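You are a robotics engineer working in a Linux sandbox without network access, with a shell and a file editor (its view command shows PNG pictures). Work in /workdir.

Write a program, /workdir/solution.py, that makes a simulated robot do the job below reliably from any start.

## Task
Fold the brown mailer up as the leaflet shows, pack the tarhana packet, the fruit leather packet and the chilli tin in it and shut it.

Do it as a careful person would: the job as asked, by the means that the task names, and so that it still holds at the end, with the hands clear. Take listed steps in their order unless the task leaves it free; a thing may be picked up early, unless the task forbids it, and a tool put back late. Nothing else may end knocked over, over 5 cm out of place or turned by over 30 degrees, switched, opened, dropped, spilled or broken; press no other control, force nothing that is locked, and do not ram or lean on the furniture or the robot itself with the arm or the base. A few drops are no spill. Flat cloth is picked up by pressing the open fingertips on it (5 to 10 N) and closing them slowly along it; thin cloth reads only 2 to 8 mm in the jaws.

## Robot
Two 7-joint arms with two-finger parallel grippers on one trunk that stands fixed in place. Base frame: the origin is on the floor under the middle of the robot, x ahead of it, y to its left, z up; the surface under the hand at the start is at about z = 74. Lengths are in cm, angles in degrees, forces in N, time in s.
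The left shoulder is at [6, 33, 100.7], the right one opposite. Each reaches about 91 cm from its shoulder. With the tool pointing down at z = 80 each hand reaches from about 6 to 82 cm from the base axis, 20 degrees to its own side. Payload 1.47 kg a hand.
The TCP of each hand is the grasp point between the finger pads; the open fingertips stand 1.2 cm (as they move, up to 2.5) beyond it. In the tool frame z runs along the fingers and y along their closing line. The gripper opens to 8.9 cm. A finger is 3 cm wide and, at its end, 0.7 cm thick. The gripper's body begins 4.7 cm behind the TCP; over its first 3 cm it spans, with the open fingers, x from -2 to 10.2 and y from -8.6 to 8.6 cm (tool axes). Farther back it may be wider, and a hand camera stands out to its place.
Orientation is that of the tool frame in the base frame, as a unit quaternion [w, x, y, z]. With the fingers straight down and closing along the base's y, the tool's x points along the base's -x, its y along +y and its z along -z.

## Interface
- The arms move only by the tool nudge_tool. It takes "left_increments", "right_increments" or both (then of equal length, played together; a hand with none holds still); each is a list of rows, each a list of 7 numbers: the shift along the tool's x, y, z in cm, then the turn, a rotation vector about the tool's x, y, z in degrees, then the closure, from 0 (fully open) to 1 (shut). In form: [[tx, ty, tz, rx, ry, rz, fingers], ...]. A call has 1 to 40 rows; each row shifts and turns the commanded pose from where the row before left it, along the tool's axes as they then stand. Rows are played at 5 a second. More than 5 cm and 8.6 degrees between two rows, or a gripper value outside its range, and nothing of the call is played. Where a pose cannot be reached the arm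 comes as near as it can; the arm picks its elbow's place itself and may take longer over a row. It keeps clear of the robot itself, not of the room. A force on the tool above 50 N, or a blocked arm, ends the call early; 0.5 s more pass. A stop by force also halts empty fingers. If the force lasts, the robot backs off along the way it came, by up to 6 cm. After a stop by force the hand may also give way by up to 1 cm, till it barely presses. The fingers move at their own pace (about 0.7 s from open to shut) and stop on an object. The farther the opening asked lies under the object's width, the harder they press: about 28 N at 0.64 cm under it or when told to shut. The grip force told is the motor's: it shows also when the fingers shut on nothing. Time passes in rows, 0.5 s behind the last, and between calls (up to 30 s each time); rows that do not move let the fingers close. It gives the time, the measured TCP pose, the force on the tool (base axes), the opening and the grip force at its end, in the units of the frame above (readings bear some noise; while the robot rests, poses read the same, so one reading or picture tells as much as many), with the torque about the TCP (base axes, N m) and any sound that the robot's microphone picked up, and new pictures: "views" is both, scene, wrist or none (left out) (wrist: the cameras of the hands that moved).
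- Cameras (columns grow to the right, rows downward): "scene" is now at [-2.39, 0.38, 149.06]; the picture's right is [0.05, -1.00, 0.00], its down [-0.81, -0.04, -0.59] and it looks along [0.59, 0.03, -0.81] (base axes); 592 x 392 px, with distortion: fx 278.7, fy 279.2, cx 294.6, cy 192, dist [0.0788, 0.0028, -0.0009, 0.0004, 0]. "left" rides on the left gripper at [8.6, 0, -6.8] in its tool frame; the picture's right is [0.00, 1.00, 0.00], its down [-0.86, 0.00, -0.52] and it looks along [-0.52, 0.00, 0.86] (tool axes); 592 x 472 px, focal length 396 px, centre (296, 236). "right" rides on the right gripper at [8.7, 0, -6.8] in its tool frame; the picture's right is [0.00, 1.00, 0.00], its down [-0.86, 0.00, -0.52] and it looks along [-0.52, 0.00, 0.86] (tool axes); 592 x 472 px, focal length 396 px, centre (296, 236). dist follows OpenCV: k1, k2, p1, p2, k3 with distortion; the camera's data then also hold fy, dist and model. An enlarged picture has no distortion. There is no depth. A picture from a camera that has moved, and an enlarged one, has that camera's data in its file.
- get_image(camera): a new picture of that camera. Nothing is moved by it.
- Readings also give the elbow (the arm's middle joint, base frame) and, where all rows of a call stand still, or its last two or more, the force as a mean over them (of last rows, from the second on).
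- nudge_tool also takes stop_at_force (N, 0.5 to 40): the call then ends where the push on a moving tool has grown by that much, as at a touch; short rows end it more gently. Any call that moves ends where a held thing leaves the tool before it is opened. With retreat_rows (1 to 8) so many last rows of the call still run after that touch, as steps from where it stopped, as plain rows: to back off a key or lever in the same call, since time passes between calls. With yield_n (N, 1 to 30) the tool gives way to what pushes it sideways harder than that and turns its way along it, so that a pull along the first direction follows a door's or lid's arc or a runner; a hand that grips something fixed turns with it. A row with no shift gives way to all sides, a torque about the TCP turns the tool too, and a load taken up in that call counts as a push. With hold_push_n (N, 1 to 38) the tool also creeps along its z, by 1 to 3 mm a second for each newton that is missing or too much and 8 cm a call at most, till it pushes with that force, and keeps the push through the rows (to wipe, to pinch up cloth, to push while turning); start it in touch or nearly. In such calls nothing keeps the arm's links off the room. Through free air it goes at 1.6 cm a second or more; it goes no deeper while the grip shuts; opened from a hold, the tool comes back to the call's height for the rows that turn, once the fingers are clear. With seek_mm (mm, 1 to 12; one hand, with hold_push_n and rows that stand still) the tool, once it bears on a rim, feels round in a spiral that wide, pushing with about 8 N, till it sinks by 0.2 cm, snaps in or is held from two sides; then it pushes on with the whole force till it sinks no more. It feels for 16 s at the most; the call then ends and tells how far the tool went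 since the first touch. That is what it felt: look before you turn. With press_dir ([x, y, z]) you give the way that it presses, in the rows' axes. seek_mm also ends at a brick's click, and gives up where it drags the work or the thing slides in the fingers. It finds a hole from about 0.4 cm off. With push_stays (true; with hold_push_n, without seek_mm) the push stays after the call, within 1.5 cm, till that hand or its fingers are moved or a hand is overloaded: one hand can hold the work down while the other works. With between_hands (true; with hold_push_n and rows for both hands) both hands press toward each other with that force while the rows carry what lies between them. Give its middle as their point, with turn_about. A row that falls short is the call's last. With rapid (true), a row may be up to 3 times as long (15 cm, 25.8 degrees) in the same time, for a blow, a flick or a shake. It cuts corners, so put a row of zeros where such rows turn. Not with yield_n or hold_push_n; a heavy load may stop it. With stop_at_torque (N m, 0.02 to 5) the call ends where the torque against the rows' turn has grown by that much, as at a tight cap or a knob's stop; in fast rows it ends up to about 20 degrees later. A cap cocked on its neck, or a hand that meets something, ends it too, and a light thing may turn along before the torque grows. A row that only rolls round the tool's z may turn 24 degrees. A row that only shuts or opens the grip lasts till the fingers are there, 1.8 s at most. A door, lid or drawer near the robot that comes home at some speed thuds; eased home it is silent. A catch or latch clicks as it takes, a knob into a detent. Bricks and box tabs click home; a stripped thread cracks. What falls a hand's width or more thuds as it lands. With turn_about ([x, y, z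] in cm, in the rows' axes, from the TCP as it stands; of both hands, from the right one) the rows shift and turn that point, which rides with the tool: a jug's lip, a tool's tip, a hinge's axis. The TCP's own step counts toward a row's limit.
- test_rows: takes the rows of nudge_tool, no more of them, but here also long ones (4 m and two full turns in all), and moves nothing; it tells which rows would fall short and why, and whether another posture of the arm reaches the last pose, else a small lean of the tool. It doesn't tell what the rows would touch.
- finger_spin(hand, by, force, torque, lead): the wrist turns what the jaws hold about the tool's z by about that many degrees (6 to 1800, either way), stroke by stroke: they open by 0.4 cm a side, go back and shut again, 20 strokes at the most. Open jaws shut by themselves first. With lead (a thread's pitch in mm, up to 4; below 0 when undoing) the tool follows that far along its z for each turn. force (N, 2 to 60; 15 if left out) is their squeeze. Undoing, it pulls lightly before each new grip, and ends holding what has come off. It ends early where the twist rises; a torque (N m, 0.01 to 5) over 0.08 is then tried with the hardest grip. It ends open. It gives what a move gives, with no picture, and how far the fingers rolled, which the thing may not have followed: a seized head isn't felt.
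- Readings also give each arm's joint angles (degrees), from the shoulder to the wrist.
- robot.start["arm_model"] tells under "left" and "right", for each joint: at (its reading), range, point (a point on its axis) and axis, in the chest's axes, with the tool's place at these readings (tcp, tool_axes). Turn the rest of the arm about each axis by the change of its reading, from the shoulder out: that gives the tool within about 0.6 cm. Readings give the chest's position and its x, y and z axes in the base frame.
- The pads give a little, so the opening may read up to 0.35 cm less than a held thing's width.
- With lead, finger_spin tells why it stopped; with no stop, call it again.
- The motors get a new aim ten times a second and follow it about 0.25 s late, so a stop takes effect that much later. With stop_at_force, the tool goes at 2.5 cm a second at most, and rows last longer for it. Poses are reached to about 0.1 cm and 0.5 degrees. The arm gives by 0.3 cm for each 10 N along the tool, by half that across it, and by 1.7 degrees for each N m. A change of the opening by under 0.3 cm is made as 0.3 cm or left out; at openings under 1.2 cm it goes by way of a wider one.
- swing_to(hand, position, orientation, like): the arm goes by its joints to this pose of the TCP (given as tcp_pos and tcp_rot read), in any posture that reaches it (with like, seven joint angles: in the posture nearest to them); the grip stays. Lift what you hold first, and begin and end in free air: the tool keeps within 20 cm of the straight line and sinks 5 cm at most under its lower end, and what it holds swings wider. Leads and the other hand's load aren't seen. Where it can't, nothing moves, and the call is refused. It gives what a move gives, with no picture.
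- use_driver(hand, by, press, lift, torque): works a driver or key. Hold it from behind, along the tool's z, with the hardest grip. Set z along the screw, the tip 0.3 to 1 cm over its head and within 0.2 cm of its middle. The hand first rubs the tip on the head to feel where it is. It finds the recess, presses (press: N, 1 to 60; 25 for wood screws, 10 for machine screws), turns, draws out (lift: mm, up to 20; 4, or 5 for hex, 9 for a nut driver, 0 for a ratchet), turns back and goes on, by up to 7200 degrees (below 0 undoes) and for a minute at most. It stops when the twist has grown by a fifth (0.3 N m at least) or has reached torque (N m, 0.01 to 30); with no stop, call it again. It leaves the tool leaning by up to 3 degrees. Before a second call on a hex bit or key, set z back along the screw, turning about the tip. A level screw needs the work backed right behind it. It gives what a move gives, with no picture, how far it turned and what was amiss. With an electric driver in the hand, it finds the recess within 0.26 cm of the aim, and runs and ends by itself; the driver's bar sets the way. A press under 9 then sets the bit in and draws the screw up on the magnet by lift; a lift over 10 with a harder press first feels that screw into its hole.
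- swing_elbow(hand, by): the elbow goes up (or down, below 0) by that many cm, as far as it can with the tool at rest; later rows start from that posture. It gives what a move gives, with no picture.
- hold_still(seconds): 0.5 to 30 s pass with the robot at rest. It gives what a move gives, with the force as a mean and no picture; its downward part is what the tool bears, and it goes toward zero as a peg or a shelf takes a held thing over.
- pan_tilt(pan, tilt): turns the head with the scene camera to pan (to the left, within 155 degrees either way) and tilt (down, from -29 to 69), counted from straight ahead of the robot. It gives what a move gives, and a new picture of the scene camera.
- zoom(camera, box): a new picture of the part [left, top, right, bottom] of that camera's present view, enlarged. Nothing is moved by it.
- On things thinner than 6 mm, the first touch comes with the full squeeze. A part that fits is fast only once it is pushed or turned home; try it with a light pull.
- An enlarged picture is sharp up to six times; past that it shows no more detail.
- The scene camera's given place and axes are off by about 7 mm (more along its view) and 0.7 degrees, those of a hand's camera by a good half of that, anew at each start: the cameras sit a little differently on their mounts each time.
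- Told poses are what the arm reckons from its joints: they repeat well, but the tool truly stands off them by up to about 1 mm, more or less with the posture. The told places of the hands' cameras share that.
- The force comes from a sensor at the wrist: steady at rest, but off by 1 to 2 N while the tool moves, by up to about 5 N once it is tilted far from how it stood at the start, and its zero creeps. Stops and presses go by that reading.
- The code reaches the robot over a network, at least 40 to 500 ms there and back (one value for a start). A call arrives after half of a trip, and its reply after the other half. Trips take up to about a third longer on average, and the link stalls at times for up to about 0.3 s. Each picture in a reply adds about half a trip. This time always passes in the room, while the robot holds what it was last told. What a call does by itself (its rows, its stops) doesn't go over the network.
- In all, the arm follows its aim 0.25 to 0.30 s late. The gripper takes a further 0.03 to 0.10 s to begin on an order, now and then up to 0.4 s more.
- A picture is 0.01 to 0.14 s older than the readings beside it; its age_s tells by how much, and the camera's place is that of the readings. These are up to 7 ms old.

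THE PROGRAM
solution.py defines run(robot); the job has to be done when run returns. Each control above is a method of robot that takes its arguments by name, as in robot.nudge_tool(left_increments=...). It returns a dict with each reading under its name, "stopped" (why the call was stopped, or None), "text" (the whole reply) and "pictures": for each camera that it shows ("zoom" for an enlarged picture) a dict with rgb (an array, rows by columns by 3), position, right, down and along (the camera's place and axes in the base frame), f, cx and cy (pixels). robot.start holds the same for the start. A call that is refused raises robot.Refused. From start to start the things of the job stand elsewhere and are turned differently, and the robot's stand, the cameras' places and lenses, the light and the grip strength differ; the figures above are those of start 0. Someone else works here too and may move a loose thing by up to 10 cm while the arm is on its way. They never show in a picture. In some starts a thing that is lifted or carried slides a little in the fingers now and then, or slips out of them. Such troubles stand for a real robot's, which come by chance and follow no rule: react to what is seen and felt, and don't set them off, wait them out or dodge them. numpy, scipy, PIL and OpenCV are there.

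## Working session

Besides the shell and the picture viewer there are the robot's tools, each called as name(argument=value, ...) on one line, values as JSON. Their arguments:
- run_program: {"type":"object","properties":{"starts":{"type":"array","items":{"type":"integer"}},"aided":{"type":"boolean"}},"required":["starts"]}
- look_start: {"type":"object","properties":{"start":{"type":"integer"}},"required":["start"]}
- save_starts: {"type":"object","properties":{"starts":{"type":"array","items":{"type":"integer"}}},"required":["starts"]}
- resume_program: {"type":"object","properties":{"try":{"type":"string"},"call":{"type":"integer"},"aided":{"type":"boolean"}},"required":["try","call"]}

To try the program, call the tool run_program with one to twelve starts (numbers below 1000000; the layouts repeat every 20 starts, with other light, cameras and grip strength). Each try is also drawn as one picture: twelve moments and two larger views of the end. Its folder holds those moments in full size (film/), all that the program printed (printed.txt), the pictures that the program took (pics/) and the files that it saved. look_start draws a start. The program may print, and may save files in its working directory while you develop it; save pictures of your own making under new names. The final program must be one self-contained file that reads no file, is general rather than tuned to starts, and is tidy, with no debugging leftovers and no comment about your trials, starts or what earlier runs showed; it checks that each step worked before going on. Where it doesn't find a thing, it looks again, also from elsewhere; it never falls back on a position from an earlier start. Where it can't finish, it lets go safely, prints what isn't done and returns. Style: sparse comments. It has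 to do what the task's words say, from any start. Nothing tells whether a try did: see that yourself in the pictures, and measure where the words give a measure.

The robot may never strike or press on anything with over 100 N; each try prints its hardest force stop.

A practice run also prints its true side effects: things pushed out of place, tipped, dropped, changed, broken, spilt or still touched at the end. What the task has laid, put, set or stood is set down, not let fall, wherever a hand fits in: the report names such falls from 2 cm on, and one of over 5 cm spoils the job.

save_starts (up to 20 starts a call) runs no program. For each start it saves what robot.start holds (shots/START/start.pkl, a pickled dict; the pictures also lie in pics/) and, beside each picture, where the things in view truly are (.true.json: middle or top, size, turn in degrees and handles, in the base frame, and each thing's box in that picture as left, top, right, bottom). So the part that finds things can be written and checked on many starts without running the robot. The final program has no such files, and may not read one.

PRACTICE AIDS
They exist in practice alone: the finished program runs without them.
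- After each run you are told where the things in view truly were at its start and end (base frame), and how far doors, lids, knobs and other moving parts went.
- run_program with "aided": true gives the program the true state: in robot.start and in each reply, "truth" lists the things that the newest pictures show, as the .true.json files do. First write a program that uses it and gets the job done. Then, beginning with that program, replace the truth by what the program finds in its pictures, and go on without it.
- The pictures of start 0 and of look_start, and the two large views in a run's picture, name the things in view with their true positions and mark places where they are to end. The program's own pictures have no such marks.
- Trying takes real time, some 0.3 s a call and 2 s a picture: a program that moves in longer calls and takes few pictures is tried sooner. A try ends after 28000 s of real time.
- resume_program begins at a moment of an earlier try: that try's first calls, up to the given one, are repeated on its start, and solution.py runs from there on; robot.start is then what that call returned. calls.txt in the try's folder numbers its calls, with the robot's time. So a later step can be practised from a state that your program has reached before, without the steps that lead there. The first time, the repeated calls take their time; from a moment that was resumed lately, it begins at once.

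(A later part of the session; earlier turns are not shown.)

```bash
cd /workdir && cat src/e_open.py src/g_shut.py
```

```text
LEANS = [(pitch, tilt) for pitch in (0, 12, 24, 36, 48) for tilt in (0, 6, -6, 12, -12)]

# A stroke turns the blank about one pressing finger while the other hand pushes an edge. Places are u + iv.
PUSHES = [(18.3 * s + 5.85j * t, -1j * t) for s in (-1, 1) for t in (-1, 1)]
PUSHES += [push for s in (-1, 1) for push in ((20.95 * s, -s), (12.85 * s + 19.2j, -s),
                                              (3.5 * s + 28.45j, -1j), (6 * s - 11.62j, 1j))]
PIVOTS = [u + 1j * v for u in (-6, 0, 6) for v in (-8, -3, 3, 9, 15, 21)] + [-13, 13, -18, 18]
STROKES = np.array([(pivot, edge - 1.55 * way, way) for pivot in PIVOTS for edge, way in PUSHES
                    if abs(edge - pivot) > 14 and abs(((edge - pivot) / way).imag) > 11])
LEVERS = ((STROKES[:, 0] - STROKES[:, 1]) / STROKES[:, 2]).imag
CORNERS = np.array(whole([(3, -11.6), (8, -11.6), (13, -11), (14.8, -9), (21, -5.7), (21, 0), (21, 5.7), (14.8, 10),
                          (13, 17), (13, 21.5), (7.5, 27.7), (2.5, 28.5)])) @ (1, 1j)


class Layout(Bench):
    """Clears the items to the sides and lays the blank square, its front wall over the table's edge."""

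    def parking(self, item, slack=0.):
        """Cells of the map where the item is out of the way and within easy reach."""
        s = -np.sign(self.items[item][1])
        x, y = MAP[..., 0], MAP[..., 1]
        good = (self.room > 7 - slack) & (x > self.edge + 8 - slack) & (-s * y > 38 - slack)
        good &= np.hypot(x - 6, y + 33 * s) < 64
        if not self.angles['front']:
            good &= np.linalg.norm(MAP - self.at(0, 5.5, 0), axis=2) > 32 - slack
        for other, state in self.items.items():
            if other is not item:
                good &= np.hypot(x - state[0], y - state[1]) > 13 - slack
        return good

    def park(self, item):
        arms, hand = self.arms, self.pick(item, .7, LEANS)
        if hand is None:
            raise Stuck('cannot reach the ' + item.name)
        state, (p, R) = self.items[item], arms.aim[hand]
        cost = np.hypot(MAP[..., 0] - self.edge - 12, abs(MAP[..., 1]) - 41)
        cost += 100 * sum(~self.parking(item, slack) for slack in (0, 2, 4))
        here, there = vec(*state[:2], TABLE), MAP[np.unravel_index(cost.argmin(), cost.shape)]
        turn = bearing(there - shoulder(hand)) - bearing(here - shoulder(hand))
        goal, S = there + rot(UP, turn) @ (p - here), rot(UP, turn) @ R
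        arms.move(hand, (p + 4.5 * UP, R, None), (goal + 4.5 * UP, S, None))
        self.check_load()
        arms.move(hand, (goal + 2 * UP, S, None))
        self.set_down(goal, 2.4)
        self.items[item] = vec(*there[:2], state[2] + turn)
        arms.move(hand, (goal - 9 * S[:, 2], S, None), *grip(WIDE, 1))

    def clear_table(self):
        self.locate()
        for item in sorted(ITEMS, key=lambda item: -abs(self.items[item][1])):
            self.seek(item)
            if not self.parking(item, 2)[cell(self.items[item])]:
                self.park(item)

    def pullable(self, poses, margin=0):
        x, y, askew = poses[..., 0], abs(poses[..., 1]), abs(wrap(poses[..., 2] + 90))
        return ((askew < 8 - 2 * margin) & (x > self.edge + 7 + .3 * askew + margin) & (y < 14 - margin)
                & (np.hypot(x + 3, y + 15) < 70 - margin))

    def strokes_from(self, pose, room, least):
        """The poses that one stroke can lead to, each with its row of STROKES and its angle."""
        def world(points):
            return complex(*pose[:2]) + np.exp(1j * np.radians(pose[2])) * points

        def clearance(points):
            return room[cell(np.stack([points.real, points.imag], -1))]

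        pivot, finger = world(STROKES[:, :1]), world(STROKES[:, 1:2])
        angles = np.sign(LEVERS)[:, None] * np.arange(0, 110, 3)
        spin = np.exp(1j * np.radians(angles))
        at, middle, centre = (pivot + spin * (p - pivot) for p in (finger, world(5.5j), world(0)))
        s = np.sign((pivot - finger).imag)
        good = (pivot.real > self.edge + 3) & (abs(pivot - 6 - 33j * s) < 77) & (middle.real > self.edge + 8)
        good &= (at.real > self.edge + 4) & (abs(at - 6 + 33j * s) < 68) & ((pivot - at).imag * s > 6)
        good = np.logical_and.accumulate(good & (clearance(at) > 5), 1)
        rows, columns = np.nonzero(good)
        good[good] = clearance(pivot[rows] + spin[rows, columns, None] * (world(CORNERS) - pivot[rows])).min(1) > least
        good = np.logical_and.accumulate(good, 1) & (abs(angles) > 5)
        poses = np.c_[centre[good].real, centre[good].imag, wrap(pose[2] + angles[good])]
        return poses, np.nonzero(good)[0], angles[good]

    def plan_stroke(self):
        """First of the fewest strokes that bring the blank where it can be drawn to the edge (a beam search)."""
        room = self.room.copy()
        for state in self.items.values():
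            room = np.minimum(room, np.linalg.norm(MAP[..., :2] - state[:2], axis=2) - 5)
        least = min(1.5, min(room[cell(self.at(c.real, c.imag, 0))] for c in CORNERS) - .6)
        beam = [(self.pose, None, 0)]
        for _ in range(6):
            found = []
            for pose, first, effort in beam:
                poses, rows, angles = self.strokes_from(pose, room, least)
                firsts = np.c_[rows, angles] if first is None else np.tile(first, (len(rows), 1))
                found.append(np.c_[poses, firsts, effort + 100 / abs(LEVERS[rows])])
            found = np.vstack(found)
            if not len(found):
                return None
            middle = found[:, 0] + 1j * found[:, 1] + 5.5j * np.exp(1j * np.radians(found[:, 2]))
            done = self.pullable(found, 2)
            cost = abs(wrap(found[:, 2] + 90)) + 1.5 * abs(middle - self.edge - 18) + found[:, 5] - 1000 * done
            found = found[np.argsort(cost)]
            if done.any():
                pivot, finger, normal = STROKES[int(found[0, 3])]
                return (self.at(pivot.real, pivot.imag, 0), self.at(finger.real, finger.imag, 0),
                        self.way(normal.real, normal.imag, 0), found[0, 4])
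            kept = np.sort(np.unique(np.rint(found[:, :3] / (3, 3, 12)), axis=0, return_index=True)[1])[:120]
            beam = [(row[:3], row[3:5], row[5]) for row in found[kept]]

    def stroke(self, pivot, finger, normal, angle):
        hand = 'right' if finger[1] < pivot[1] else 'left'
        arms, holder, s, angle = self.arms, OTHER[hand], SIDE[hand], 1.04 * angle + np.sign(angle)
        slant = unit(unit(pivot - shoulder(holder)) - .6 * s * Y)
        press = lean(30, slant, slant)
        pin = pivot - press @ vec(-1.35, 0, tip_depth(0)), press, 0.
        halfway = rot(UP, angle / 2)
        R = lean(0, X, normal * np.sign(halfway @ normal @ vec(1, -.5 * s, 0)))
        start = finger - 1.2 * normal + UP * tip_depth(0)
        self.ready(holder, (pin[0] + 5 * UP, press, 0.))
        self.ready(hand, (start + 5 * UP, R, 0.))
        self.confirm()
        arms.touch(hand, (start, R, 0.))
        self.hold(holder, (pin[0] + CARD * UP, press, 0.), .3)
        end = finger + UP * (tip_depth(0) + .02)
        arms.move(hand, *[(pivot + rot(UP, a) @ (end - pivot), rot(UP, a) @ R, 0.)
                          for a in np.linspace(0, angle, int(abs(angle) / 4) + 2)], step=1.2)
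        arms.shift(hand, .5 * UP - rot(UP, angle) @ normal)
        arms.play({h: [(arms.aim[h][0] + 8 * UP, None, None)] for h in SIDE})
        self.pose = np.r_[(pivot + rot(UP, angle) @ (self.at(0, 0, 0) - pivot))[:2], wrap(self.pose[2] + angle)]
        self.retire(hand, holder)

    def pull(self):
        """Draws the blank to the table's edge by the back edges of its two side flaps."""
        arms, R = self.arms, lean(0, Y, Y)
        for hand, s in SIDE.items():
            self.ready(hand, self.tip((18.3 * s, 8.8, 5), R))
        self.confirm()
        for hand, s in SIDE.items():
            arms.touch(hand, self.tip((18.3 * s, 8.8, 0), R))
        start, goal, ways = self.pose, vec(self.edge + 7.3, self.pose[1], -90), {hand: [] for hand in SIDE}
        for f in np.linspace(0, 1, 12):
            self.pose = start + f * (goal - start)
            for hand, s in SIDE.items():
                ways[hand].append(self.tip((18.3 * s, 7.35, .02), R))
        arms.play(ways, step=.8)
        arms.play({hand: [self.tip((18.3 * s, 8, w), R) for w in (.5, 10)] for hand, s in SIDE.items()})
        self.retire(*SIDE)

    def square_up(self):
        for _ in range(10):
            self.locate()
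            x, y, yaw = self.pose - (self.edge, 0, -90)
            if 5.5 < x < 8.5 and abs(wrap(yaw)) < 4 and abs(y) < 15:
                return
            if self.pullable(self.pose):
                self.pull()
                continue
            stroke = self.plan_stroke()
            if stroke is None:
                break
            self.stroke(*stroke)
        raise Stuck('cannot lay the blank square at the edge of the table')


# item, fingertips' height on it, where it is set down (u, v, w), where it is to end (u); all keep clear of the wings
PACKING = ((TIN, 1.3, (2, -2.6, CARD), 4.5), (TARHANA, 1.5, (-2.3, .8, CARD), -2.3),
           (LEATHER, .6, (-2.3, .8, CARD + TARHANA.height), -2.3))
# lid's angle, flap's angle and the hand's pitch, as the flap is squeezed in behind the front wall
TUCK = ((50, 30, -15), (50, 45, -9), (50, 55, -4), (50, 65, 2), (51, 75, 8), (52, 86, 13), (53, 97, 17),
        (54, 108, 20), (56, 113, 20), (60, 115, 20), (64, 114, 20), (67, 113, 20), (70, 111, 20), (73, 106, 20))


class Packer(Folder):
    def on_wall(self, hand, off=0.):
        """Both fingers lie across the top of a side wall, or `off` from it."""
        s = SIDE[hand]
        return self.tip(((8.7 + off) * s, 0, 7.4 + off), lean(87, -s * X, UP), 5)

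    def find_packed(self, item, level):
        """Place (u, v) of the item if it is seen in the mailer."""
        view = self.close_up(np.array([self.at(u, v, w) for u in (-10, 10) for v, w in ((-7, 0), (7, 6))]))
        body, local = Packed(item, level), (MAP - self.at(0, 0, 0)) @ rot(UP, self.pose[2])
        within = (abs(local[..., 0]) < 8) & (abs(local[..., 1]) < 5)
        state = search(view, body, self.pose + (0, 0, 90), [0] if item.round else range(-90, 90, 5), within)
        if body.evidence(view)[view.cover(body.faces(state)) > 0].mean() > .2:
            return local[cell(state)][:2]

    def carry_in(self, item, tips, u, v, w):
        """Takes the item over the side wall and sets it down in the mailer; gives the hand."""
        arms = self.arms
        self.seek(item)
        hand = self.pick(item, tips)
        if hand is None:
            self.park(item)
            hand = self.pick(item, tips)
        if hand is None:
            raise Stuck('cannot reach the ' + item.name)

        def held(*foot):
            return self.tip(foot + tips * UP, DOWN, arms.gap[hand])

        s, lane = SIDE[hand], min(v, -.3)
        arms.shift(hand, 3 * UP)
        arms.travel(hand, *held(20 * s, lane, 4))
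        self.check_load()
        if self.moved():
            self.locate()
        arms.move(hand, held(17 * s, lane, 7.2), held(u, lane, 7.2), held(u, v, w + 1.5))
        self.check_load()
        self.set_down(held(u, v, w)[0], .5)
        arms.move(hand, self.tip((u, v, 8), DOWN, arms.gap[hand]), step=1.5)
        return hand

    def slide(self, hand, item, u, v, goal):
        """Pushes an item along; one that lies by a wall or on another is drawn by a finger on its top."""
        arms, holder, d = self.arms, OTHER[hand], np.sign(goal - u)
        start, by = u - d * (item.width / 2 + 1.4), goal - u + .75 * d
        beside = item.round and abs(start) < 6
        if not beside:
            start, by = np.clip(u, -5.5, 5.5), goal - u
        self.ready(holder, self.on_wall(holder, 2.5))
        arms.move(hand, self.tip((start, v, 8), DOWN), *wait(3), self.tip((start, v, 6), DOWN))
        arms.move(hand, self.tip((start, v, 2.8 if beside else 1.8), DOWN), step=.5, stop_at_force=3)
        self.hold(holder, self.on_wall(holder), .5)
        p = arms.aim[hand][0] + self.way(by, 0, 0)
        arms.move(hand, (arms.aim[hand][0] - .2 * UP, None, None), (p - .2 * UP, None, None), step=.5)
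        arms.move(hand, (p + self.way(-.4 * d, 0, .5), None, None), (p + self.way(-.4 * d, 0, 6), None, None))
        arms.move(holder, self.on_wall(holder, 3))

    def pack(self, item, tips, spot, goal):
        self.locate()
        place = self.find_packed(item, spot[2]) if self.failures else None
        if place is None:
            hand, (u, v) = self.carry_in(item, tips, *spot), spot[:2]
        else:
            hand, (u, v) = 'right' if goal > 0 else 'left', (place[0], min(place[1], 1))
            self.ready(hand, self.tip((u, v, 11), DOWN))
        if abs(goal - u) > .7:
            self.slide(hand, item, u, v, goal)
        self.arms.move(hand, self.tip((spot[0], -1, 11), DOWN), self.tip((20 * SIDE[hand], -2, 16), DOWN), step=4)
        self.retire(*SIDE)
        self.locate()
        place = self.find_packed(item, spot[2])
        if place is None or (abs(place[0] - goal) > 1.1 and self.failures < 3):
            raise Stuck('the %s is not in its place in the mailer' % item.name)
        del self.items[item]

    def fold_wing(self, hand, top=157):
        """Bends a wing of the standing lid in, while the other hand pinches the lid's top."""
        arms, s, holder, wing = self.arms, SIDE[hand], OTHER[hand], hand + ' wing'
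        self.locate(free=['lid'])
        hinge, out, along, _ = panel('flap', self.angles)
        p = hinge - out - 2.5 * s * along
        held = rot(X, bearing(out[[2, 1]]) * -1) @ lean(25, s * X, s * X)
        self.ready(holder, self.tip(p - 10 * held[:, 2], held, 4))
        self.confirm()
        arms.move(holder, self.tip(p - .6 * held[:, 2], held, 4), step=2)
        arms.move(holder, self.tip(p, held), *wait(4))
        self.check_pinch(holder)
        R = lean(60, -s * X, Y)

        def outside(angle, clear=0.):
            key = (-1.3 * np.clip((90 - angle) / 20, -1, 1), 0, 0)
            return bear(wing, {**self.angles, wing: angle}, R, 3.7, .5, key=key, clear=clear)

        first = self.angles[wing]
        start = outside(first, 1.)
        self.ready(hand, self.tip(start + vec(7 * s, 0, 3), R))
        arms.move(hand, self.tip(start + vec(4 * s, 0, 1), R), self.tip(start, R), step=2.5)
        arms.move(hand, *[self.tip(outside(a), R) for a in (*np.arange(first, top, 10), top)], *wait(2), step=1)
        arms.rest(4)
        arms.move(hand, *[self.tip(outside(a), R) for a in np.arange(top, 69, -10)], step=1.5)
        arms.shift(hand, self.way(8 * s, 0, 2))
        arms.move(holder, self.tip(p - .4 * held[:, 2], held, 3), *wait(3), self.tip(p - 10 * held[:, 2], held, 3))
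        self.retire(*SIDE)
        self.locate(*({wing: angle} for angle in (90, 70, 55, 30, 0)))
        if self.angles[wing] < 80:
            raise Stuck('the %s still stands out' % wing)

    def crease_flap(self):
        """Turns the flap down in a pinch. It is left springy, for its spring keeps the lid shut."""
        arms = self.arms
        self.locate({'flap': 0}, {'flap': 58}, free=['lid'])
        if self.angles['flap']:
            return

        def pinch(lid, flap, out=1.6, gap=0.):
            hinge, e, along, _ = panel('flap', {**self.angles, 'lid': lid, 'flap': flap})
            return self.tip(hinge + out * e + along, orient(-e, -along), gap)

        lid = self.angles['lid']
        self.ready('right', pinch(lid, 0, 9, 4))
        self.ready('left', self.on_wall('left', 2.5))
        self.confirm()
        self.hold('left', self.on_wall('left'), .6)
        arms.move('right', pinch(lid, 0, 2.1, 4), step=2)
        arms.move('right', pinch(lid, 0), *wait(4))
        self.check_pinch('right')
        arms.move('right', *[pinch(lid + (-44 - lid) * f, 110 * f) for f in np.linspace(0, 1, 23)], step=1.5)
        arms.rest(3.5)
        arms.move('right', *[pinch(k - 44, 110 - .68 * k) for k in range(4, 66, 5)], *wait(5), pinch(14, 66),
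                  pinch(10, 66, 2.2, 4), *wait(3), pinch(10, 66, 7, 4))
        arms.move('right', self.tip((14, -4, 23), lean(30, Y, -X), 4), step=4)
        arms.move('left', self.on_wall('left', 3))
        self.retire(*SIDE)
        self.locate({'flap': 58}, {'flap': 0}, free=['lid'])
        if not self.angles['flap']:
            raise Stuck('the flap still stands straight')

    def measure_lid(self):
        states = [(90, 90), (82, 98), (74, 100)] + [(lid, 58) for lid in range(-5, 66, 5)]
        self.locate({}, *({'lid': lid, 'flap': flap} for lid, flap in states), side='right')

    def close_lid(self):
        """Straddles lid and flap, squeezes the flap in behind the front wall and presses the lid home."""
        arms = self.arms

        def axes(pitch):
            R = rot(X, pitch) @ lean(0, Y, -X)
            return R, R[:, 1] * np.sign(R[1, 1])

        def on_lid(lid, out, gap, pitch=0):
            (hinge, e, _, normal), (R, back) = panel('lid', {**self.angles, 'lid': lid}), axes(pitch)
            return self.tip(hinge + out * e - CARD / 2 * normal - back * gap / 2 + X, R, gap)

        def astride(lid, flap, pitch):
            angles = {**self.angles, 'lid': lid, 'flap': flap}
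            (hinge, _, _, normal), (R, back) = panel('lid', angles), axes(pitch)
            fold, e, _, inside = panel('flap', angles)
            p = fold + 3.8 * e - CARD / 2 * inside
            gap = ((p - hinge) @ normal + CARD / 2) / -(back @ normal)
            return self.tip(p + back * gap / 2 + X, R, gap)

        if self.failures:
            self.measure_lid()
        lid = self.angles['lid']
        if lid > 85:
            return
        tilt = [on_lid(a, 9 + .026 * a, 8.8, -.3 * a) for a in np.linspace(min(lid - 4, 45), 50, 11)]
        p, R, gap = tilt[0]
        self.ready('right', (p + self.way(0, 1, 10), R, gap))
        self.ready('left', self.on_wall('left', 2.5))
        self.confirm()
        self.hold('left', self.on_wall('left'), .6)
        if lid < 70:
            arms.move('right', (p + self.way(0, 1, 0), R, gap))
            arms.move('right', *tilt, *wait(2), step=1)
            arms.move('right', *[astride(*a) for a in TUCK[:-1]], *wait(2), step=.5)
            if arms.force('right')[2] > 12:
                raise Stuck('the flap has caught on the front wall')
            arms.move('right', astride(*TUCK[-1]), *wait(2), on_lid(76, 7.5, 8, 12), step=.5)
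        arms.move('right', on_lid(max(80, lid - 8), 8.5, 8, 5), on_lid(84, 9, 8), on_lid(87, 9, 8), step=.7)
        arms.move('right', on_lid(96, 9, 8), step=.2, stop_at_force=12)
        arms.rest(8)
        arms.shift('right', 10 * UP)
        arms.move('left', self.on_wall('left', 3))
        self.retire(*SIDE)
        self.angles.update(lid=90, flap=90)
        self.measure_lid()
        if self.angles['lid'] < 85:
            raise Stuck('the lid has come open again')

    def steps(self):
        return [
            ('look over the table', self.survey),
            ('make room', self.clear_table),
            ('fold up the front wall', self.raise_front),
            ('fold up the back wall', self.raise_back),
            ('set the back wall square', self.set_back),
            *(('fold in the %s ears' % hand, partial(self.fold_ears, hand)) for hand in ('left', 'right')),
            *(('roll in the %s wall' % hand, partial(self.fold_side, hand)) for hand in ('right', 'left')),
            *(('pack the ' + entry[0].name, partial(self.pack, *entry)) for entry in PACKING),
            *(('fold the %s wing' % hand, partial(self.fold_wing, hand)) for hand in ('right', 'left')),
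            ('fold the flap', self.crease_flap),
            ('shut the lid', self.close_lid),
        ]

    def attempt(self, step, tries=5):
        """Runs a step; after a failure it lets go and starts that step afresh. Tells whether it worked."""
        for self.failures in range(tries):
            try:
                step()
                return True
            except (Stuck, self.robot.Refused) as trouble:
                print('Trouble:', trouble)
            try:
                self.let_go()
            except (Stuck, self.robot.Refused) as trouble:
                print('Trouble while letting go:', trouble)
        return False


def run(robot):
    job = Packer(robot)
    steps = job.steps()
    for done, (_, step) in enumerate(steps):
        if not job.attempt(step):
            print('Not done:', ', '.join(words for words, _ in steps[done:]))
            return
    print('The mailer is folded, packed and shut.')
```

```bash
cd /workdir && cat src/f_fold.py; cat dev/lg.py dev/off.py dev/shim.py build.py
```

```text
DOWN = lean(0, Y, -Y)


class Folder(Layout):
    """Folds the walls. A crease springs back by about two fifths, so each is bent well past square."""

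    def pinch_front(self, hand, angle=89, along=6., slant=.18):
        """Takes the front wall as a handle, at `angle`, and draws the mailer to the middle; gives the grip's pose."""
        s = SIDE[hand]
        hinge, out, _, _ = panel('front', {'front': angle})
        p, R = hinge + 3 * out + along * s * X, orient(-out - slant * s * X, s * X)
        early = panel('front', {'front': self.angles['front']})[1] - out
        self.ready(hand, self.tip(p + 6 * out + 5 * early, R, 4))
        self.confirm()
        self.arms.move(hand, self.tip(p + .5 * out + 4 * early, R, 4), step=2)
        self.arms.move(hand, self.tip(p, R), *wait(4))
        self.check_pinch(hand)
        self.pose = vec(np.clip(self.edge + 8.5, 44, max(56, self.edge + 7.5)), 0, -90)
        self.arms.move(hand, self.tip(p + .1 * UP, R), self.tip(p, R), step=1.5, turn=2)
        return p, R

    def check_pinch(self, hand):
        if self.arms.opening(hand) < .15:
            raise Stuck('the card is not between the fingers')

    def unpinch(self, hand, p, R):
        self.arms.move(hand, self.tip(p + .6 * UP, R, 3), *wait(3), self.tip(p + vec(0, -.5, 7), R, 3))

    def raise_front(self):
        """Ramps the overhanging front wall up on the side of a finger."""
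        self.locate({'front': 0}, {'front': 81})
        if self.angles['front']:
            return
        self.square_up()
        hand = 'right' if self.pose[1] > 0 else 'left'
        holder, s, arms = OTHER[hand], SIDE[hand], self.arms
        press, R = lean(40, s * X, -s * X), lean(35, Y, Y)

        def under(angle):
            return bear('front', {'front': angle}, R, 4.2, 3.5 * s, key=(1.55, 0, 0))

        start = under(0) - .9 * R[:, 0]
        self.ready(holder, self.tip((-8 * s, 6, 14), press, WIDE))
        self.ready(hand, self.tip(start - 10 * R[:, 2], R))
        self.confirm()
        self.hold(holder, self.tip((0, 6.5, 1.1), press, WIDE), 1.1)
        arms.move(hand, self.tip(start, R), step=1)
        arms.move(hand, *[self.tip(under(a), R) for a in range(-5, 146, 5)], step=.6)
        arms.rest(8)
        arms.move(hand, *[self.tip(under(a), R) for a in range(140, 59, -10)], self.tip((6 * s, -12, 10), R), step=2)
        arms.move(holder, self.tip((-2 * s, 6.5, 4), press, WIDE))
        self.retire(hand, holder)
        self.locate({'front': 81}, {'front': 0})
        if not self.angles['front']:
            raise Stuck('the front wall still lies flat')

    def raise_back(self):
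        """Lifts the blank by its front wall to get a finger under a wing, and swings the lid up by it."""
        arms, gap = self.arms, 5.
        low, flat, press = lean(48, -X, Y), lean(75, -X, Y), lean(35, X, -X)
        finger = np.sign(low[0, 1])
        key = vec(0, finger * gap / 2, 0)

        def under(angle):
            R = rot(X, min(.75 * (angle - 12), 72)) @ flat
            return self.tip(bear('right wing', {'back': angle}, R, 2.1, .9, gap, key, finger=finger), R, gap)

        self.measure_back()
        start = self.angles['back']
        if start < 55:
            p, R = self.pinch_front('left', 82, 4.2, 0)
            if start < 20:
                self.ready('right', self.tip((22, 18.5, 6), low, gap, key))
                arms.move('left', self.tip(p + max(0, 8.5 - .8 * start) * UP, R), step=2)
                arms.move('right', self.tip((16, 18.5, .6), low, gap, key), self.tip((11, 18.5, .6), low, gap, key),
                          self.tip((10.3, 18.3, 3), flat, gap, key), step=1.5)
                self.check_pinch('left')
                arms.move('left', self.tip(p, R), step=2)
            else:
                q, S, _ = under(start - 7)
                self.ready('right', (q + self.way(9, 0, 2), S, gap))
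                arms.move('right', (q + self.way(4, 0, 0), S, gap), (q, S, gap), step=1.5)
            self.unpinch('left', p, R)
            arms.move('left', self.tip((-2, -.5, 9), press), self.tip((-2, -.5, 3), press))
            arms.move('left', self.tip((-2, -.5, .1), press), step=.4)
            arms.move('right', *map(under, np.arange(max(20, start), 101, 5)), *wait(4),
                      *map(under, range(95, 54, -5)), step=1.2)
            arms.move('left', self.tip((-4, -.5, 8), press), self.tip((-13.5, -1.5, 8), press))
            self.hold('left', self.tip((-13.5, -1.5, 1.1), press), 1.1)
            arms.move('right', *map(under, range(55, 136, 5)), *wait(10), *map(under, range(130, 64, -5)), step=1.2)
            arms.shift('right', self.way(7, 0, 0))
            arms.move('left', self.tip((-14, -1.5, 4), press))
            self.retire(*SIDE)
            self.angles['back'] = 72
            self.measure_back()
        if self.angles['back'] < 55:
            raise Stuck('the back wall did not come up')

    def measure_back(self):
        self.locate({}, *({'back': angle} for angle in range(0, 106, 5)), free=['back'])

    def set_back(self):
        """The side walls roll over the ears only if the back wall rests at least square."""
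        self.measure_back()
        for top in (164, 166, 169, 172):
            if self.angles['back'] < 91:
                self.overbend_back(top)
        if self.angles['back'] < 87:
            raise Stuck('the back wall does not stay up')

    def overbend_back(self, top):
        """Tips the lid forward from behind, then bears on the back wall itself."""
        arms, press, key = self.arms, lean(35, X, -X), vec(-1.4, 0, 0)

        def behind(angle, out, along=-2.5, clear=0):
            R = lean(np.interp(angle, [70, 110], [20, 0]), Y, Y)
            hinge, e, _, normal = panel('back', {'back': angle})
            points = (finger_points(0) - key) @ R.T
            depth = (points[out + points @ e < 22.2] @ normal).max() + CARD / 2 + clear
            return self.tip(hinge + out * e + along * X - depth * normal, R, 0, key)

        first = self.angles['back'] - 6
        p, R, _ = behind(first, 20.3, 2, 1)
        self.ready('right', (p + self.way(16, 0, 1), R, 0))
        self.ready('left', self.tip((-15, -1.5, 8), press))
        self.confirm()
        self.hold('left', self.tip((-13.5, -1.5, 1.1), press), 1.1)
        arms.move('right', (p, R, 0), *[behind(a, 20.3, 2) for a in np.linspace(first, 125, 11)],
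                  behind(125, 12), behind(128, 4.6), *[behind(a, 4.6) for a in (132, 136, 140)], step=1.8)
        arms.move('right', *[behind(a, 4.6) for a in np.linspace(140, top, 12)], step=.3)
        arms.rest(10)
        arms.move('right', *[behind(a, 4.6) for a in np.linspace(top, 128, 9)], behind(125, 12),
                  *[behind(a, 20.3, 2) for a in range(125, 74, -5)], step=2)
        arms.shift('right', 6 * UP)
        arms.move('left', self.tip((-14, -1.5, 4), press))
        self.retire(*SIDE)
        self.angles.update({'back': 94, 'left back ear': -35, 'right back ear': -35})
        self.measure_back()

    def fold_ears(self, hand, top=152):
        arms, s, holder = self.arms, SIDE[hand], OTHER[hand]
        front, back, R = hand + ' front ear', hand + ' back ear', lean(55, -s * X, -Y)
        self.locate(free=['back'])
        held = self.pinch_front(holder)
        ears = [(ear, f) for ear, f in ((front, 1), (back, -1)) if self.angles[ear] < 70]
        for ear, f in ears:
            def outside(angle, clear=0.):
                out = np.interp(angle, [60, 100, 125, 150], [4.3, 3.2, 3.2, 4])
                key = (1.3 * f * np.clip((90 - angle) / 20, -1, 1), 0, 0)
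                return bear(ear, {**self.angles, 'front': 89, ear: angle}, R, out, .8 * f, key=key, clear=clear)

            first = self.angles[ear] - 5
            start = outside(first, 1.)
            if ear == ears[0][0]:
                self.ready(hand, self.tip(start + vec(7 * s, 0, 5), R))
            arms.move(hand, self.tip(start + vec(5 * s, 0, 2), R), self.tip(start, R), step=2.5)
            arms.move(hand, *[self.tip(outside(a), R) for a in (*np.arange(first, top, 10), top)], *wait(2), step=1)
            arms.rest(4)
            arms.move(hand, *[self.tip(outside(a), R) for a in np.arange(top, 69, -10)], step=1.5)
            arms.shift(hand, self.way(7 * s, 0, 2))
        self.unpinch(holder, *held)
        self.retire(hand, holder)
        self.locate(*({front: a, back: b} for a in (88, 0) for b in (88, -35, 0)), side=hand)
        if min(self.angles[front], self.angles[back]) < 70:
            raise Stuck('an ear on the %s still stands out' % hand)

    def side_angles(self, hand, outer, top, inner):
        return {hand + ' outer': outer, hand + ' top': top, hand + ' inner': inner}

    def crease_side(self, hand, p, held):
        """Lifts the box a little to get a finger under the side flap, stands that up and starts its roll."""
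        arms, s, gap, along = self.arms, SIDE[hand], 4.5, -2.3
        R = lean(45, -s * X, -Y)
        finger = np.sign(s * R[0, 1])
        key = vec(0, finger * gap / 2, 0)

        def under(*angles):
            return self.tip(bear(hand + ' inner', self.side_angles(hand, *angles), R, 3.8, along, gap, key,
                                 finger=finger), R, gap)

        self.ready(hand, self.tip((25 * s, along, 8), R, gap, key))
        arms.move(OTHER[hand], self.tip(p + 3.5 * UP, held), step=2)
        arms.move(hand, *[self.tip((u * s, along, .5), R, gap, key) for u in (24, 19.3)], step=1.5)
        self.check_pinch(OTHER[hand])
        arms.move(OTHER[hand], self.tip(p, held), step=1.5)
        arms.move(hand, *[under(a, 0, 0) for a in range(15, 91, 5)], *wait(4),
                  *[under(90, .6 * a, .4 * a) for a in range(10, 111, 10)], *wait(5), step=1)
        arms.move(hand, *[under(90, .6 * a, .4 * a) for a in range(100, 49, -10)],
                  *[under(a, 30, 15) for a in range(85, 39, -5)], step=1.5)
        arms.shift(hand, self.way(4 * s, 0, 4))
        self.angles.update(self.side_angles(hand, 49, 46, 2))

    def roll_in(self, hand, along):
        """Straddles the wall and squeezes its inner half down against it."""
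        arms, s, inner = self.arms, SIDE[hand], hand + ' inner'

        def axes(slant):
            return rot(UP, -.8 * s * slant) @ lean(slant, -s * X, -Y)

        finger = -np.sign(s * axes(12)[0, 1])

        def against(name, angles, out, gap):
            return self.tip(bear(name, self.side_angles(hand, *angles), axes(12), out, along, gap,
                                 (0, finger * gap / 2, 0), finger=finger), axes(12), gap)

        def astride(total):
            top = min(total - 10, 98)
            hinge, out, side, normal = panel(inner, self.side_angles(hand, 90, top, total - top))
            p = hinge + np.interp(total, [105, 150], [3.9, 4.9]) * out - CARD / 2 * normal + along * side
            slant = np.interp(total, [100, 140], [12, 0])
            gap = (9.47 + np.interp(total, [95, 120], [1, .1]) - s * p[0]) / np.cos(np.radians(slant))
            return self.tip(p, axes(slant), gap, (0, finger * gap / 2, 0))

        def home(gap):
            return self.tip((s * (9.47 - max(gap, 1) / 2), along, 1), axes(0), gap)

        now = vec(*(self.angles[name] for name in self.side_angles(hand, 0, 0, 0)))
        path = [now - (12, 0, 0), *np.linspace(now - (5, 0, 0), (89, *now[1:]), 8)]
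        if now[2] < 20:
            path = [against(inner, a, 3.9, 6.2) for a in (*path, *np.linspace(path[-1], (89, 52, 45), 6))]
        else:
            path = [against(hand + ' outer', a, 4.7, 8.5) for a in path]
        p, R, gap = path[0]
        self.ready(hand, (p + self.way(s, 0, 7), R, gap))
        arms.move(hand, path[0], step=2)
        arms.move(hand, *path, *wait(2), step=1)
        if arms.move(hand, *map(astride, (100, 110, 120, 130, 140, 150, 157)), *wait(2), step=.4, stop_at_force=25):
            raise Stuck('the %s wall is in the way of the fingers' % hand)
        arms.move(hand, *map(home, (2.2, 2.2, 1.7, 1.7, 1.3, 1.3, .95, .95, .6)), *wait(3), step=.4)
        # The tabs scrape over the floor; easing the grip lets the inner half ride up on them.
        for _ in range(6):
            if arms.opening(hand) > 1.05:
                arms.rest(3)
                arms.move(hand, *grip(arms.opening(hand) + .4, 3), *grip(.6, 4))
        jammed = arms.opening(hand) > 1.05
        arms.move(hand, self.tip((8.98 * s, along, 1.5), axes(0), 3), *wait(3),
                  self.tip((8.98 * s, along, 8), axes(0), 3))
        if jammed:
            raise Stuck('the %s wall has jammed' % hand)

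    def seat(self, hand, along):
        """Presses on the rolled wall, so that its tabs click into the slots."""
        u = 8.98 * SIDE[hand]
        self.arms.move(hand, self.tip((u, along, 8), DOWN), *wait(2), self.tip((u, along, 6.4), DOWN))
        self.arms.move(hand, self.tip((u, along, 4.5), DOWN), step=.2, stop_at_force=18)
        self.arms.move(hand, self.tip((u, along, 9), DOWN))

    def fold_side(self, hand):
        stages = [self.side_angles(hand, *angles) for angles in (
            (90, 90, 90), (48, 55, 46), (48, 55, 62), (49, 46, 2), (49, 65, 4), (49, 0, 0), (0, 0, 0))]
        self.locate({}, *stages, side=hand if self.failures else None)
        held, clicks = self.pinch_front(OTHER[hand]), self.arms.clicks
        if self.angles[hand + ' top'] < 20:
            self.crease_side(hand, *held)
        if self.angles[hand + ' outer'] < 80:
            self.roll_in(hand, (-.8, 1.5, -2)[self.failures % 3])
        else:
            self.ready(hand, self.tip((8.98 * SIDE[hand], 0, 9), DOWN))
        for along in (-1.5, 3, -3.2):
            if self.arms.clicks - clicks < 2:
                self.seat(hand, along)
        self.unpinch(OTHER[hand], *held)
        self.retire(*SIDE)
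        self.locate(*stages)
        if self.angles[hand + ' outer'] < 80 or (self.arms.clicks == clicks and not self.failures):
            raise Stuck('the tabs of the %s wall did not click in' % hand)
        self.angles.update(front=90, back=91)
"""lg.py RUN START STAGE [maxlines] : compact log of one stage"""
import sys,re,glob
run,start,stage=sys.argv[1:4]; n=int(sys.argv[4]) if len(sys.argv)>4 else 60; skip=int(sys.argv[5]) if len(sys.argv)>5 else 0
L=open(glob.glob('/workdir/runs/%s_start%s/log.txt'%(run,start))[0]).read().split('\n')
ends=[i for i,l in enumerate(L) if '] ==' in l]
for a,b in zip([-1]+ends,ends):
    if ('== '+stage) in L[b]:
        out=[]
        for l in L[a+1:b+1]:
            if re.search(r'/(ready|retire|rise)\S* [lr] e',l) and 'OFF' not in l: continue
            l=re.sub(r'\[ *-?\d+( +-?\d+){6}\]','',l); l=re.sub(r' +',' ',l); l=re.sub(r' \d+s\]',']',l)
            out.append(l[:170])
        print('\n'.join(out[skip:skip+n]))
import glob,pickle,sys,numpy as np,cv2
exec(''.join(open(f).read() for f in sorted(glob.glob('/workdir/src/[a-g]_*.py'))))
np.set_printoptions(precision=2,suppress=True,linewidth=200)
def pics(run):
    P=pickle.load(open(glob.glob('/workdir/runs/'+run+'*')[0]+'/pics.pkl','rb'))
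    for p in P:
        if isinstance(p['pic']['rgb'],bytes): p['pic']['rgb']=cv2.imdecode(np.frombuffer(p['pic']['rgb'],np.uint8),1)[...,::-1].copy()
    return P
def mkview(p,mounts=None): return View(p['pic'],'scene' if p['cam']=='zoom' else p['cam'],mounts or {k:v.copy() for k,v in p['mounts'].items()})
def tru(p,name):
    for t in p['truth'] or []:
        if t['name']==name: return t
def draw(view,body,state,reach=.6,k=2):
    im=cv2.resize(view.data['rgb'],None,fx=k,fy=k,interpolation=cv2.INTER_CUBIC)[...,::-1].copy()
    for f in body.faces(state): cv2.polylines(im,[((view.pixel(f)+.5)*k*16-8).astype(np.int32)],True,(255,0,0),1,cv2.LINE_AA,4)
    for q in find_edges(view,body,state,reach)[1]: cv2.circle(im,tuple(int(c) for c in (q+.5)*k),2,(0,255,0),-1)
    return im
def sheet(ims,cols=2,path='/workdir/v/a.png',scale=1):
    h=max(i.shape[0] for i in ims);w=max(i.shape[1] for i in ims);rows=-(-len(ims)//cols)
    o=np.zeros((h*rows,w*cols,3),np.uint8)
    for k,i in enumerate(ims): o[k//cols*h:k//cols*h+i.shape[0],k%cols*w:k%cols*w+i.shape[1]]=i
    cv2.imwrite(path,cv2.resize(o,None,fx=scale,fy=scale,interpolation=cv2.INTER_AREA))


import pickle, traceback, builtins
np.set_printoptions(precision=1, suppress=True, linewidth=200)
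NAMES = {'front wall': 'front', 'back wall': 'back', 'lid': 'lid', 'tuck flap': 'flap'}
for h_ in SIDE:
    NAMES.update({h_ + ' front ear': h_ + ' front ear', h_ + ' back ear': h_ + ' back ear', h_ + ' outer wall': h_ + ' outer',
                  h_ + ' wall top': h_ + ' top', h_ + ' inner wall': h_ + ' inner', h_ + ' lid wing': h_ + ' wing'})
def short(n): return {'front': 'F', 'back': 'B', 'lid': 'lid', 'flap': 'flap'}.get(n) or ''.join(w[0] for w in n.split())
class Spy:
    def __init__(s, robot):
        s.r, s.start, s.n, s.T, s.fresh, s.pics, s.job, s.log = robot, robot.start, 0, {}, [], [], None, open('log.txt', 'w')
        s.clock, s.Refused, s.stage, s.quiet = 0, robot.Refused, 'start', False
    def say(s, *a, loud=False):
        t = '[%d %.0fs] ' % (s.n, s.clock) + ' '.join(map(str, a)); builtins.print(t, file=s.log, flush=True)
        if loud: builtins.print(t[:170])
    def __getattr__(s, name):
        def call(**kw):
            s.n += 1
            try: r = getattr(s.r, name)(**kw)
            except Exception as e: s.say('REFUSED', name, str(e)[:300]); raise
            s.clock = r.get('clock', s.clock)
            if r.get('truth') and r.get('pictures'):
                s.fresh = [t['name'] for t in r['truth']]; s.T.update({t['name']: t for t in r['truth']})
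            fn = '/'.join([f.name for f in traceback.extract_stack()[-9:-1] if f.name not in ('move', 'play', 'shift', 'run', 'w', '<module>', 'attempt', 'spied', 'main')][-3:])
            for k, p in r.get('pictures', {}).items():
                q = dict(p); q['rgb'] = cv2.imencode('.jpg', p['rgb'][..., ::-1], [1, 97, cv2.IMWRITE_JPEG_SAMPLING_FACTOR, cv2.IMWRITE_JPEG_SAMPLING_FACTOR_444])[1].tobytes()
                s.pics.append(dict(n=s.n, cam=k, pic=q, truth=r.get('truth'), pose=s.job.pose, angles=dict(s.job.angles), mounts=dict(s.job.mounts), stage=s.stage, fn=fn, edge=s.job.edge))
            if r.get('heard'): s.say('heard', r['heard'], fn)
            if r.get('stopped') and 'as much as was asked' not in r['stopped']: s.say('STOP', fn, r['stopped'][:110])
            for l in r.get('text', '').split('\n'):
                if l and l.split(':')[0] not in r and not l.startswith(('truth', 'pic', 'stopped')): s.say('LINE', fn, l[:200])
            if name == 'nudge_tool':
                for h in SIDE:
                    if h + '_increments' in kw:
                        e = vec(*r[h + '_tcp_pos']) - s.job.arms.aim[h][0]; F = vec(*r[h + '_ft_force']); j = r[h + '_joint angles']
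                        odd = not r['stopped'] and np.linalg.norm(e) > .5 + np.linalg.norm(F) / 18
                        s.say('   ', fn, h[0], 'e', e, 'F', F, 'o', r[h + '_opening'], r[h + '_gripper_force'], np.round(j).astype(int), 'OFF' if odd else '')
            return r
        return call
    def truth(s, all=False):
        m = s.T.get('brown mailer'); j = s.job
        if j.pose is None: return 'no pose'
        o = 'pose %s (B%.0f lid%.0f)' % (j.pose, j.angles['back'], j.angles['lid'])
        if not m: return o + ' ' + ' '.join('%s=%.0f' % (short(k), a) for k, a in j.angles.items() if a and k not in ('back', 'lid'))
        o += ' err %s' % wrap(j.pose - vec(*m['centre'][:2], m['yaw']))
        for n, k in NAMES.items():
            t = s.T.get('brown mailer ' + n)
            if t and 'brown mailer ' + n in s.fresh and (abs(t['now'] - j.angles[k]) > 2.5 or k in ('back', 'lid') and t['now'] > 5): o += ' %s=%.0f/%.0f' % (short(k), t['now'], j.angles[k])
        return o
    def local(s, item):
        t, m = s.T.get(item.name), s.T.get('brown mailer')
        if t and m: return np.r_[(vec(*t['centre']) - vec(*m['centre'][:2], TABLE)) @ rot(UP, m['yaw']), wrap(t['yaw'] - m['yaw'] - 90, 180), t.get('tilt', 0)]
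def watch(name):
    f = getattr(Packer, name)
    def w(self, *a, **k):
        r = f(self, *a, **k); spy = self.robot
        if name == 'locate': spy.say('locate', spy.truth())
        elif name == 'moved': spy.say('moved', r, spy.truth())
        elif name == 'pick':
            t = spy.T.get(a[0].name); spy.say('pick', a[0].name, r, self.items[a[0]], t and (t['centre'], t['yaw']))
        elif name == 'seek':
            t = spy.T.get(a[0].name); spy.say('seek', a[0].name, self.items[a[0]], t and (t['centre'], t['yaw']))
        elif name == 'find_packed': spy.say('packed', a[0].name, r, spy.local(a[0]))
        else: spy.say(name, [getattr(x, 'name', x) for x in a if not isinstance(x, np.ndarray)], r)
        return r
    setattr(Packer, name, w)
for n_ in ('locate', 'moved', 'pick', 'stroke', 'pull', 'seek', 'calibrate', 'find_packed'): watch(n_)
PEEKS = globals().get('PEEKS', {})
_play = Arms.play
def play(self, ways, *a, **k):
    r = _play(self, ways, *a, **k); spy = self.robot
    names = [f.name for f in traceback.extract_stack()[-4:-1] if f.name not in ('move', 'shift')]
    if PEEK and names[-1] in PEEK and spy.T:
        hand = list(ways)[0]; T = {}
        for c in [hand if c == 'h' else c for c in PEEK[names[-1]].split()]:
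            spy.get_image(camera=c); T.update({n: spy.T[n] for n in spy.fresh})
        o = ' '.join('%s=%.0f' % (short(k), T['brown mailer ' + n]['now']) for n, k in NAMES.items() if 'brown mailer ' + n in T and (k in ('back', 'lid', 'flap') or 'wing' in k))
        p, R = self.pose(hand)
        if names[-1] in ('pack', 'park', 'carry_in', 'push'): o = ' '.join('%s %s t%s' % (i.name[:5], (vec(*T[i.name]['centre']) - p) @ R, T[i.name].get('tilt')) for i in ITEMS if i.name in T and np.linalg.norm(vec(*T[i.name]['centre']) - p) < 7)
        spy.say('peek', names[-1], hand[0], o, 'M', spy.T['brown mailer']['centre'], spy.T['brown mailer']['yaw'])
    return r
Arms.play = play
_attempt, _run = Packer.attempt, run
def attempt(self, step, tries=5):
    spy = self.robot; spy.job = self; spy.stage = stage = getattr(step, '__name__', None) or step.func.__name__ + ' ' + str(getattr(step.args[0], 'name', step.args[0]))
    def spied():
        try: step()
        except Exception as e:
            spy.say('FAILED', stage, repr(e)[:90], '/'.join('%s:%d' % (f.name, f.lineno) for f in traceback.extract_tb(e.__traceback__)[2:] if f.name not in ('w', 'play')), loud=True); raise
    ok = _attempt(self, spied, tries); spy.say('==', stage, ok, spy.truth())
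    return ok and not (LAST and stage.startswith(LAST))
Packer.attempt = attempt
def print(*a): pass
def run(robot):
    spy = Spy(robot)
    try: _run(spy)
    finally: pickle.dump(spy.pics, open('pics.pkl', 'wb')); spy.say('END', spy.stage, loud=True)
"""build.py [dev [LAST]] ; env PEEK="fn:cams,fn:cams" (cams: scene h left right). No args -> final solution.py"""
import sys,glob,py_compile,os
src=''.join(open(f).read() for f in sorted(glob.glob('/workdir/src/[a-g]_*.py')))
if len(sys.argv)>1:
    peek=dict(p.split(':') for p in os.environ.get('PEEK','').split(',') if p)
    src+='\nLAST,PEEK=%r,%r\n'%((sys.argv[2:]+[None])[0],peek)+open('/workdir/dev/shim.py').read()
if os.environ.get('X'): src+='\nARG=%r\n'%os.environ.get('ARG','')+open('/workdir/dev/xlib.py').read()+open(os.environ['X']).read()
open('/workdir/solution.py','w').write(src); py_compile.compile('/workdir/solution.py',doraise=True)
```

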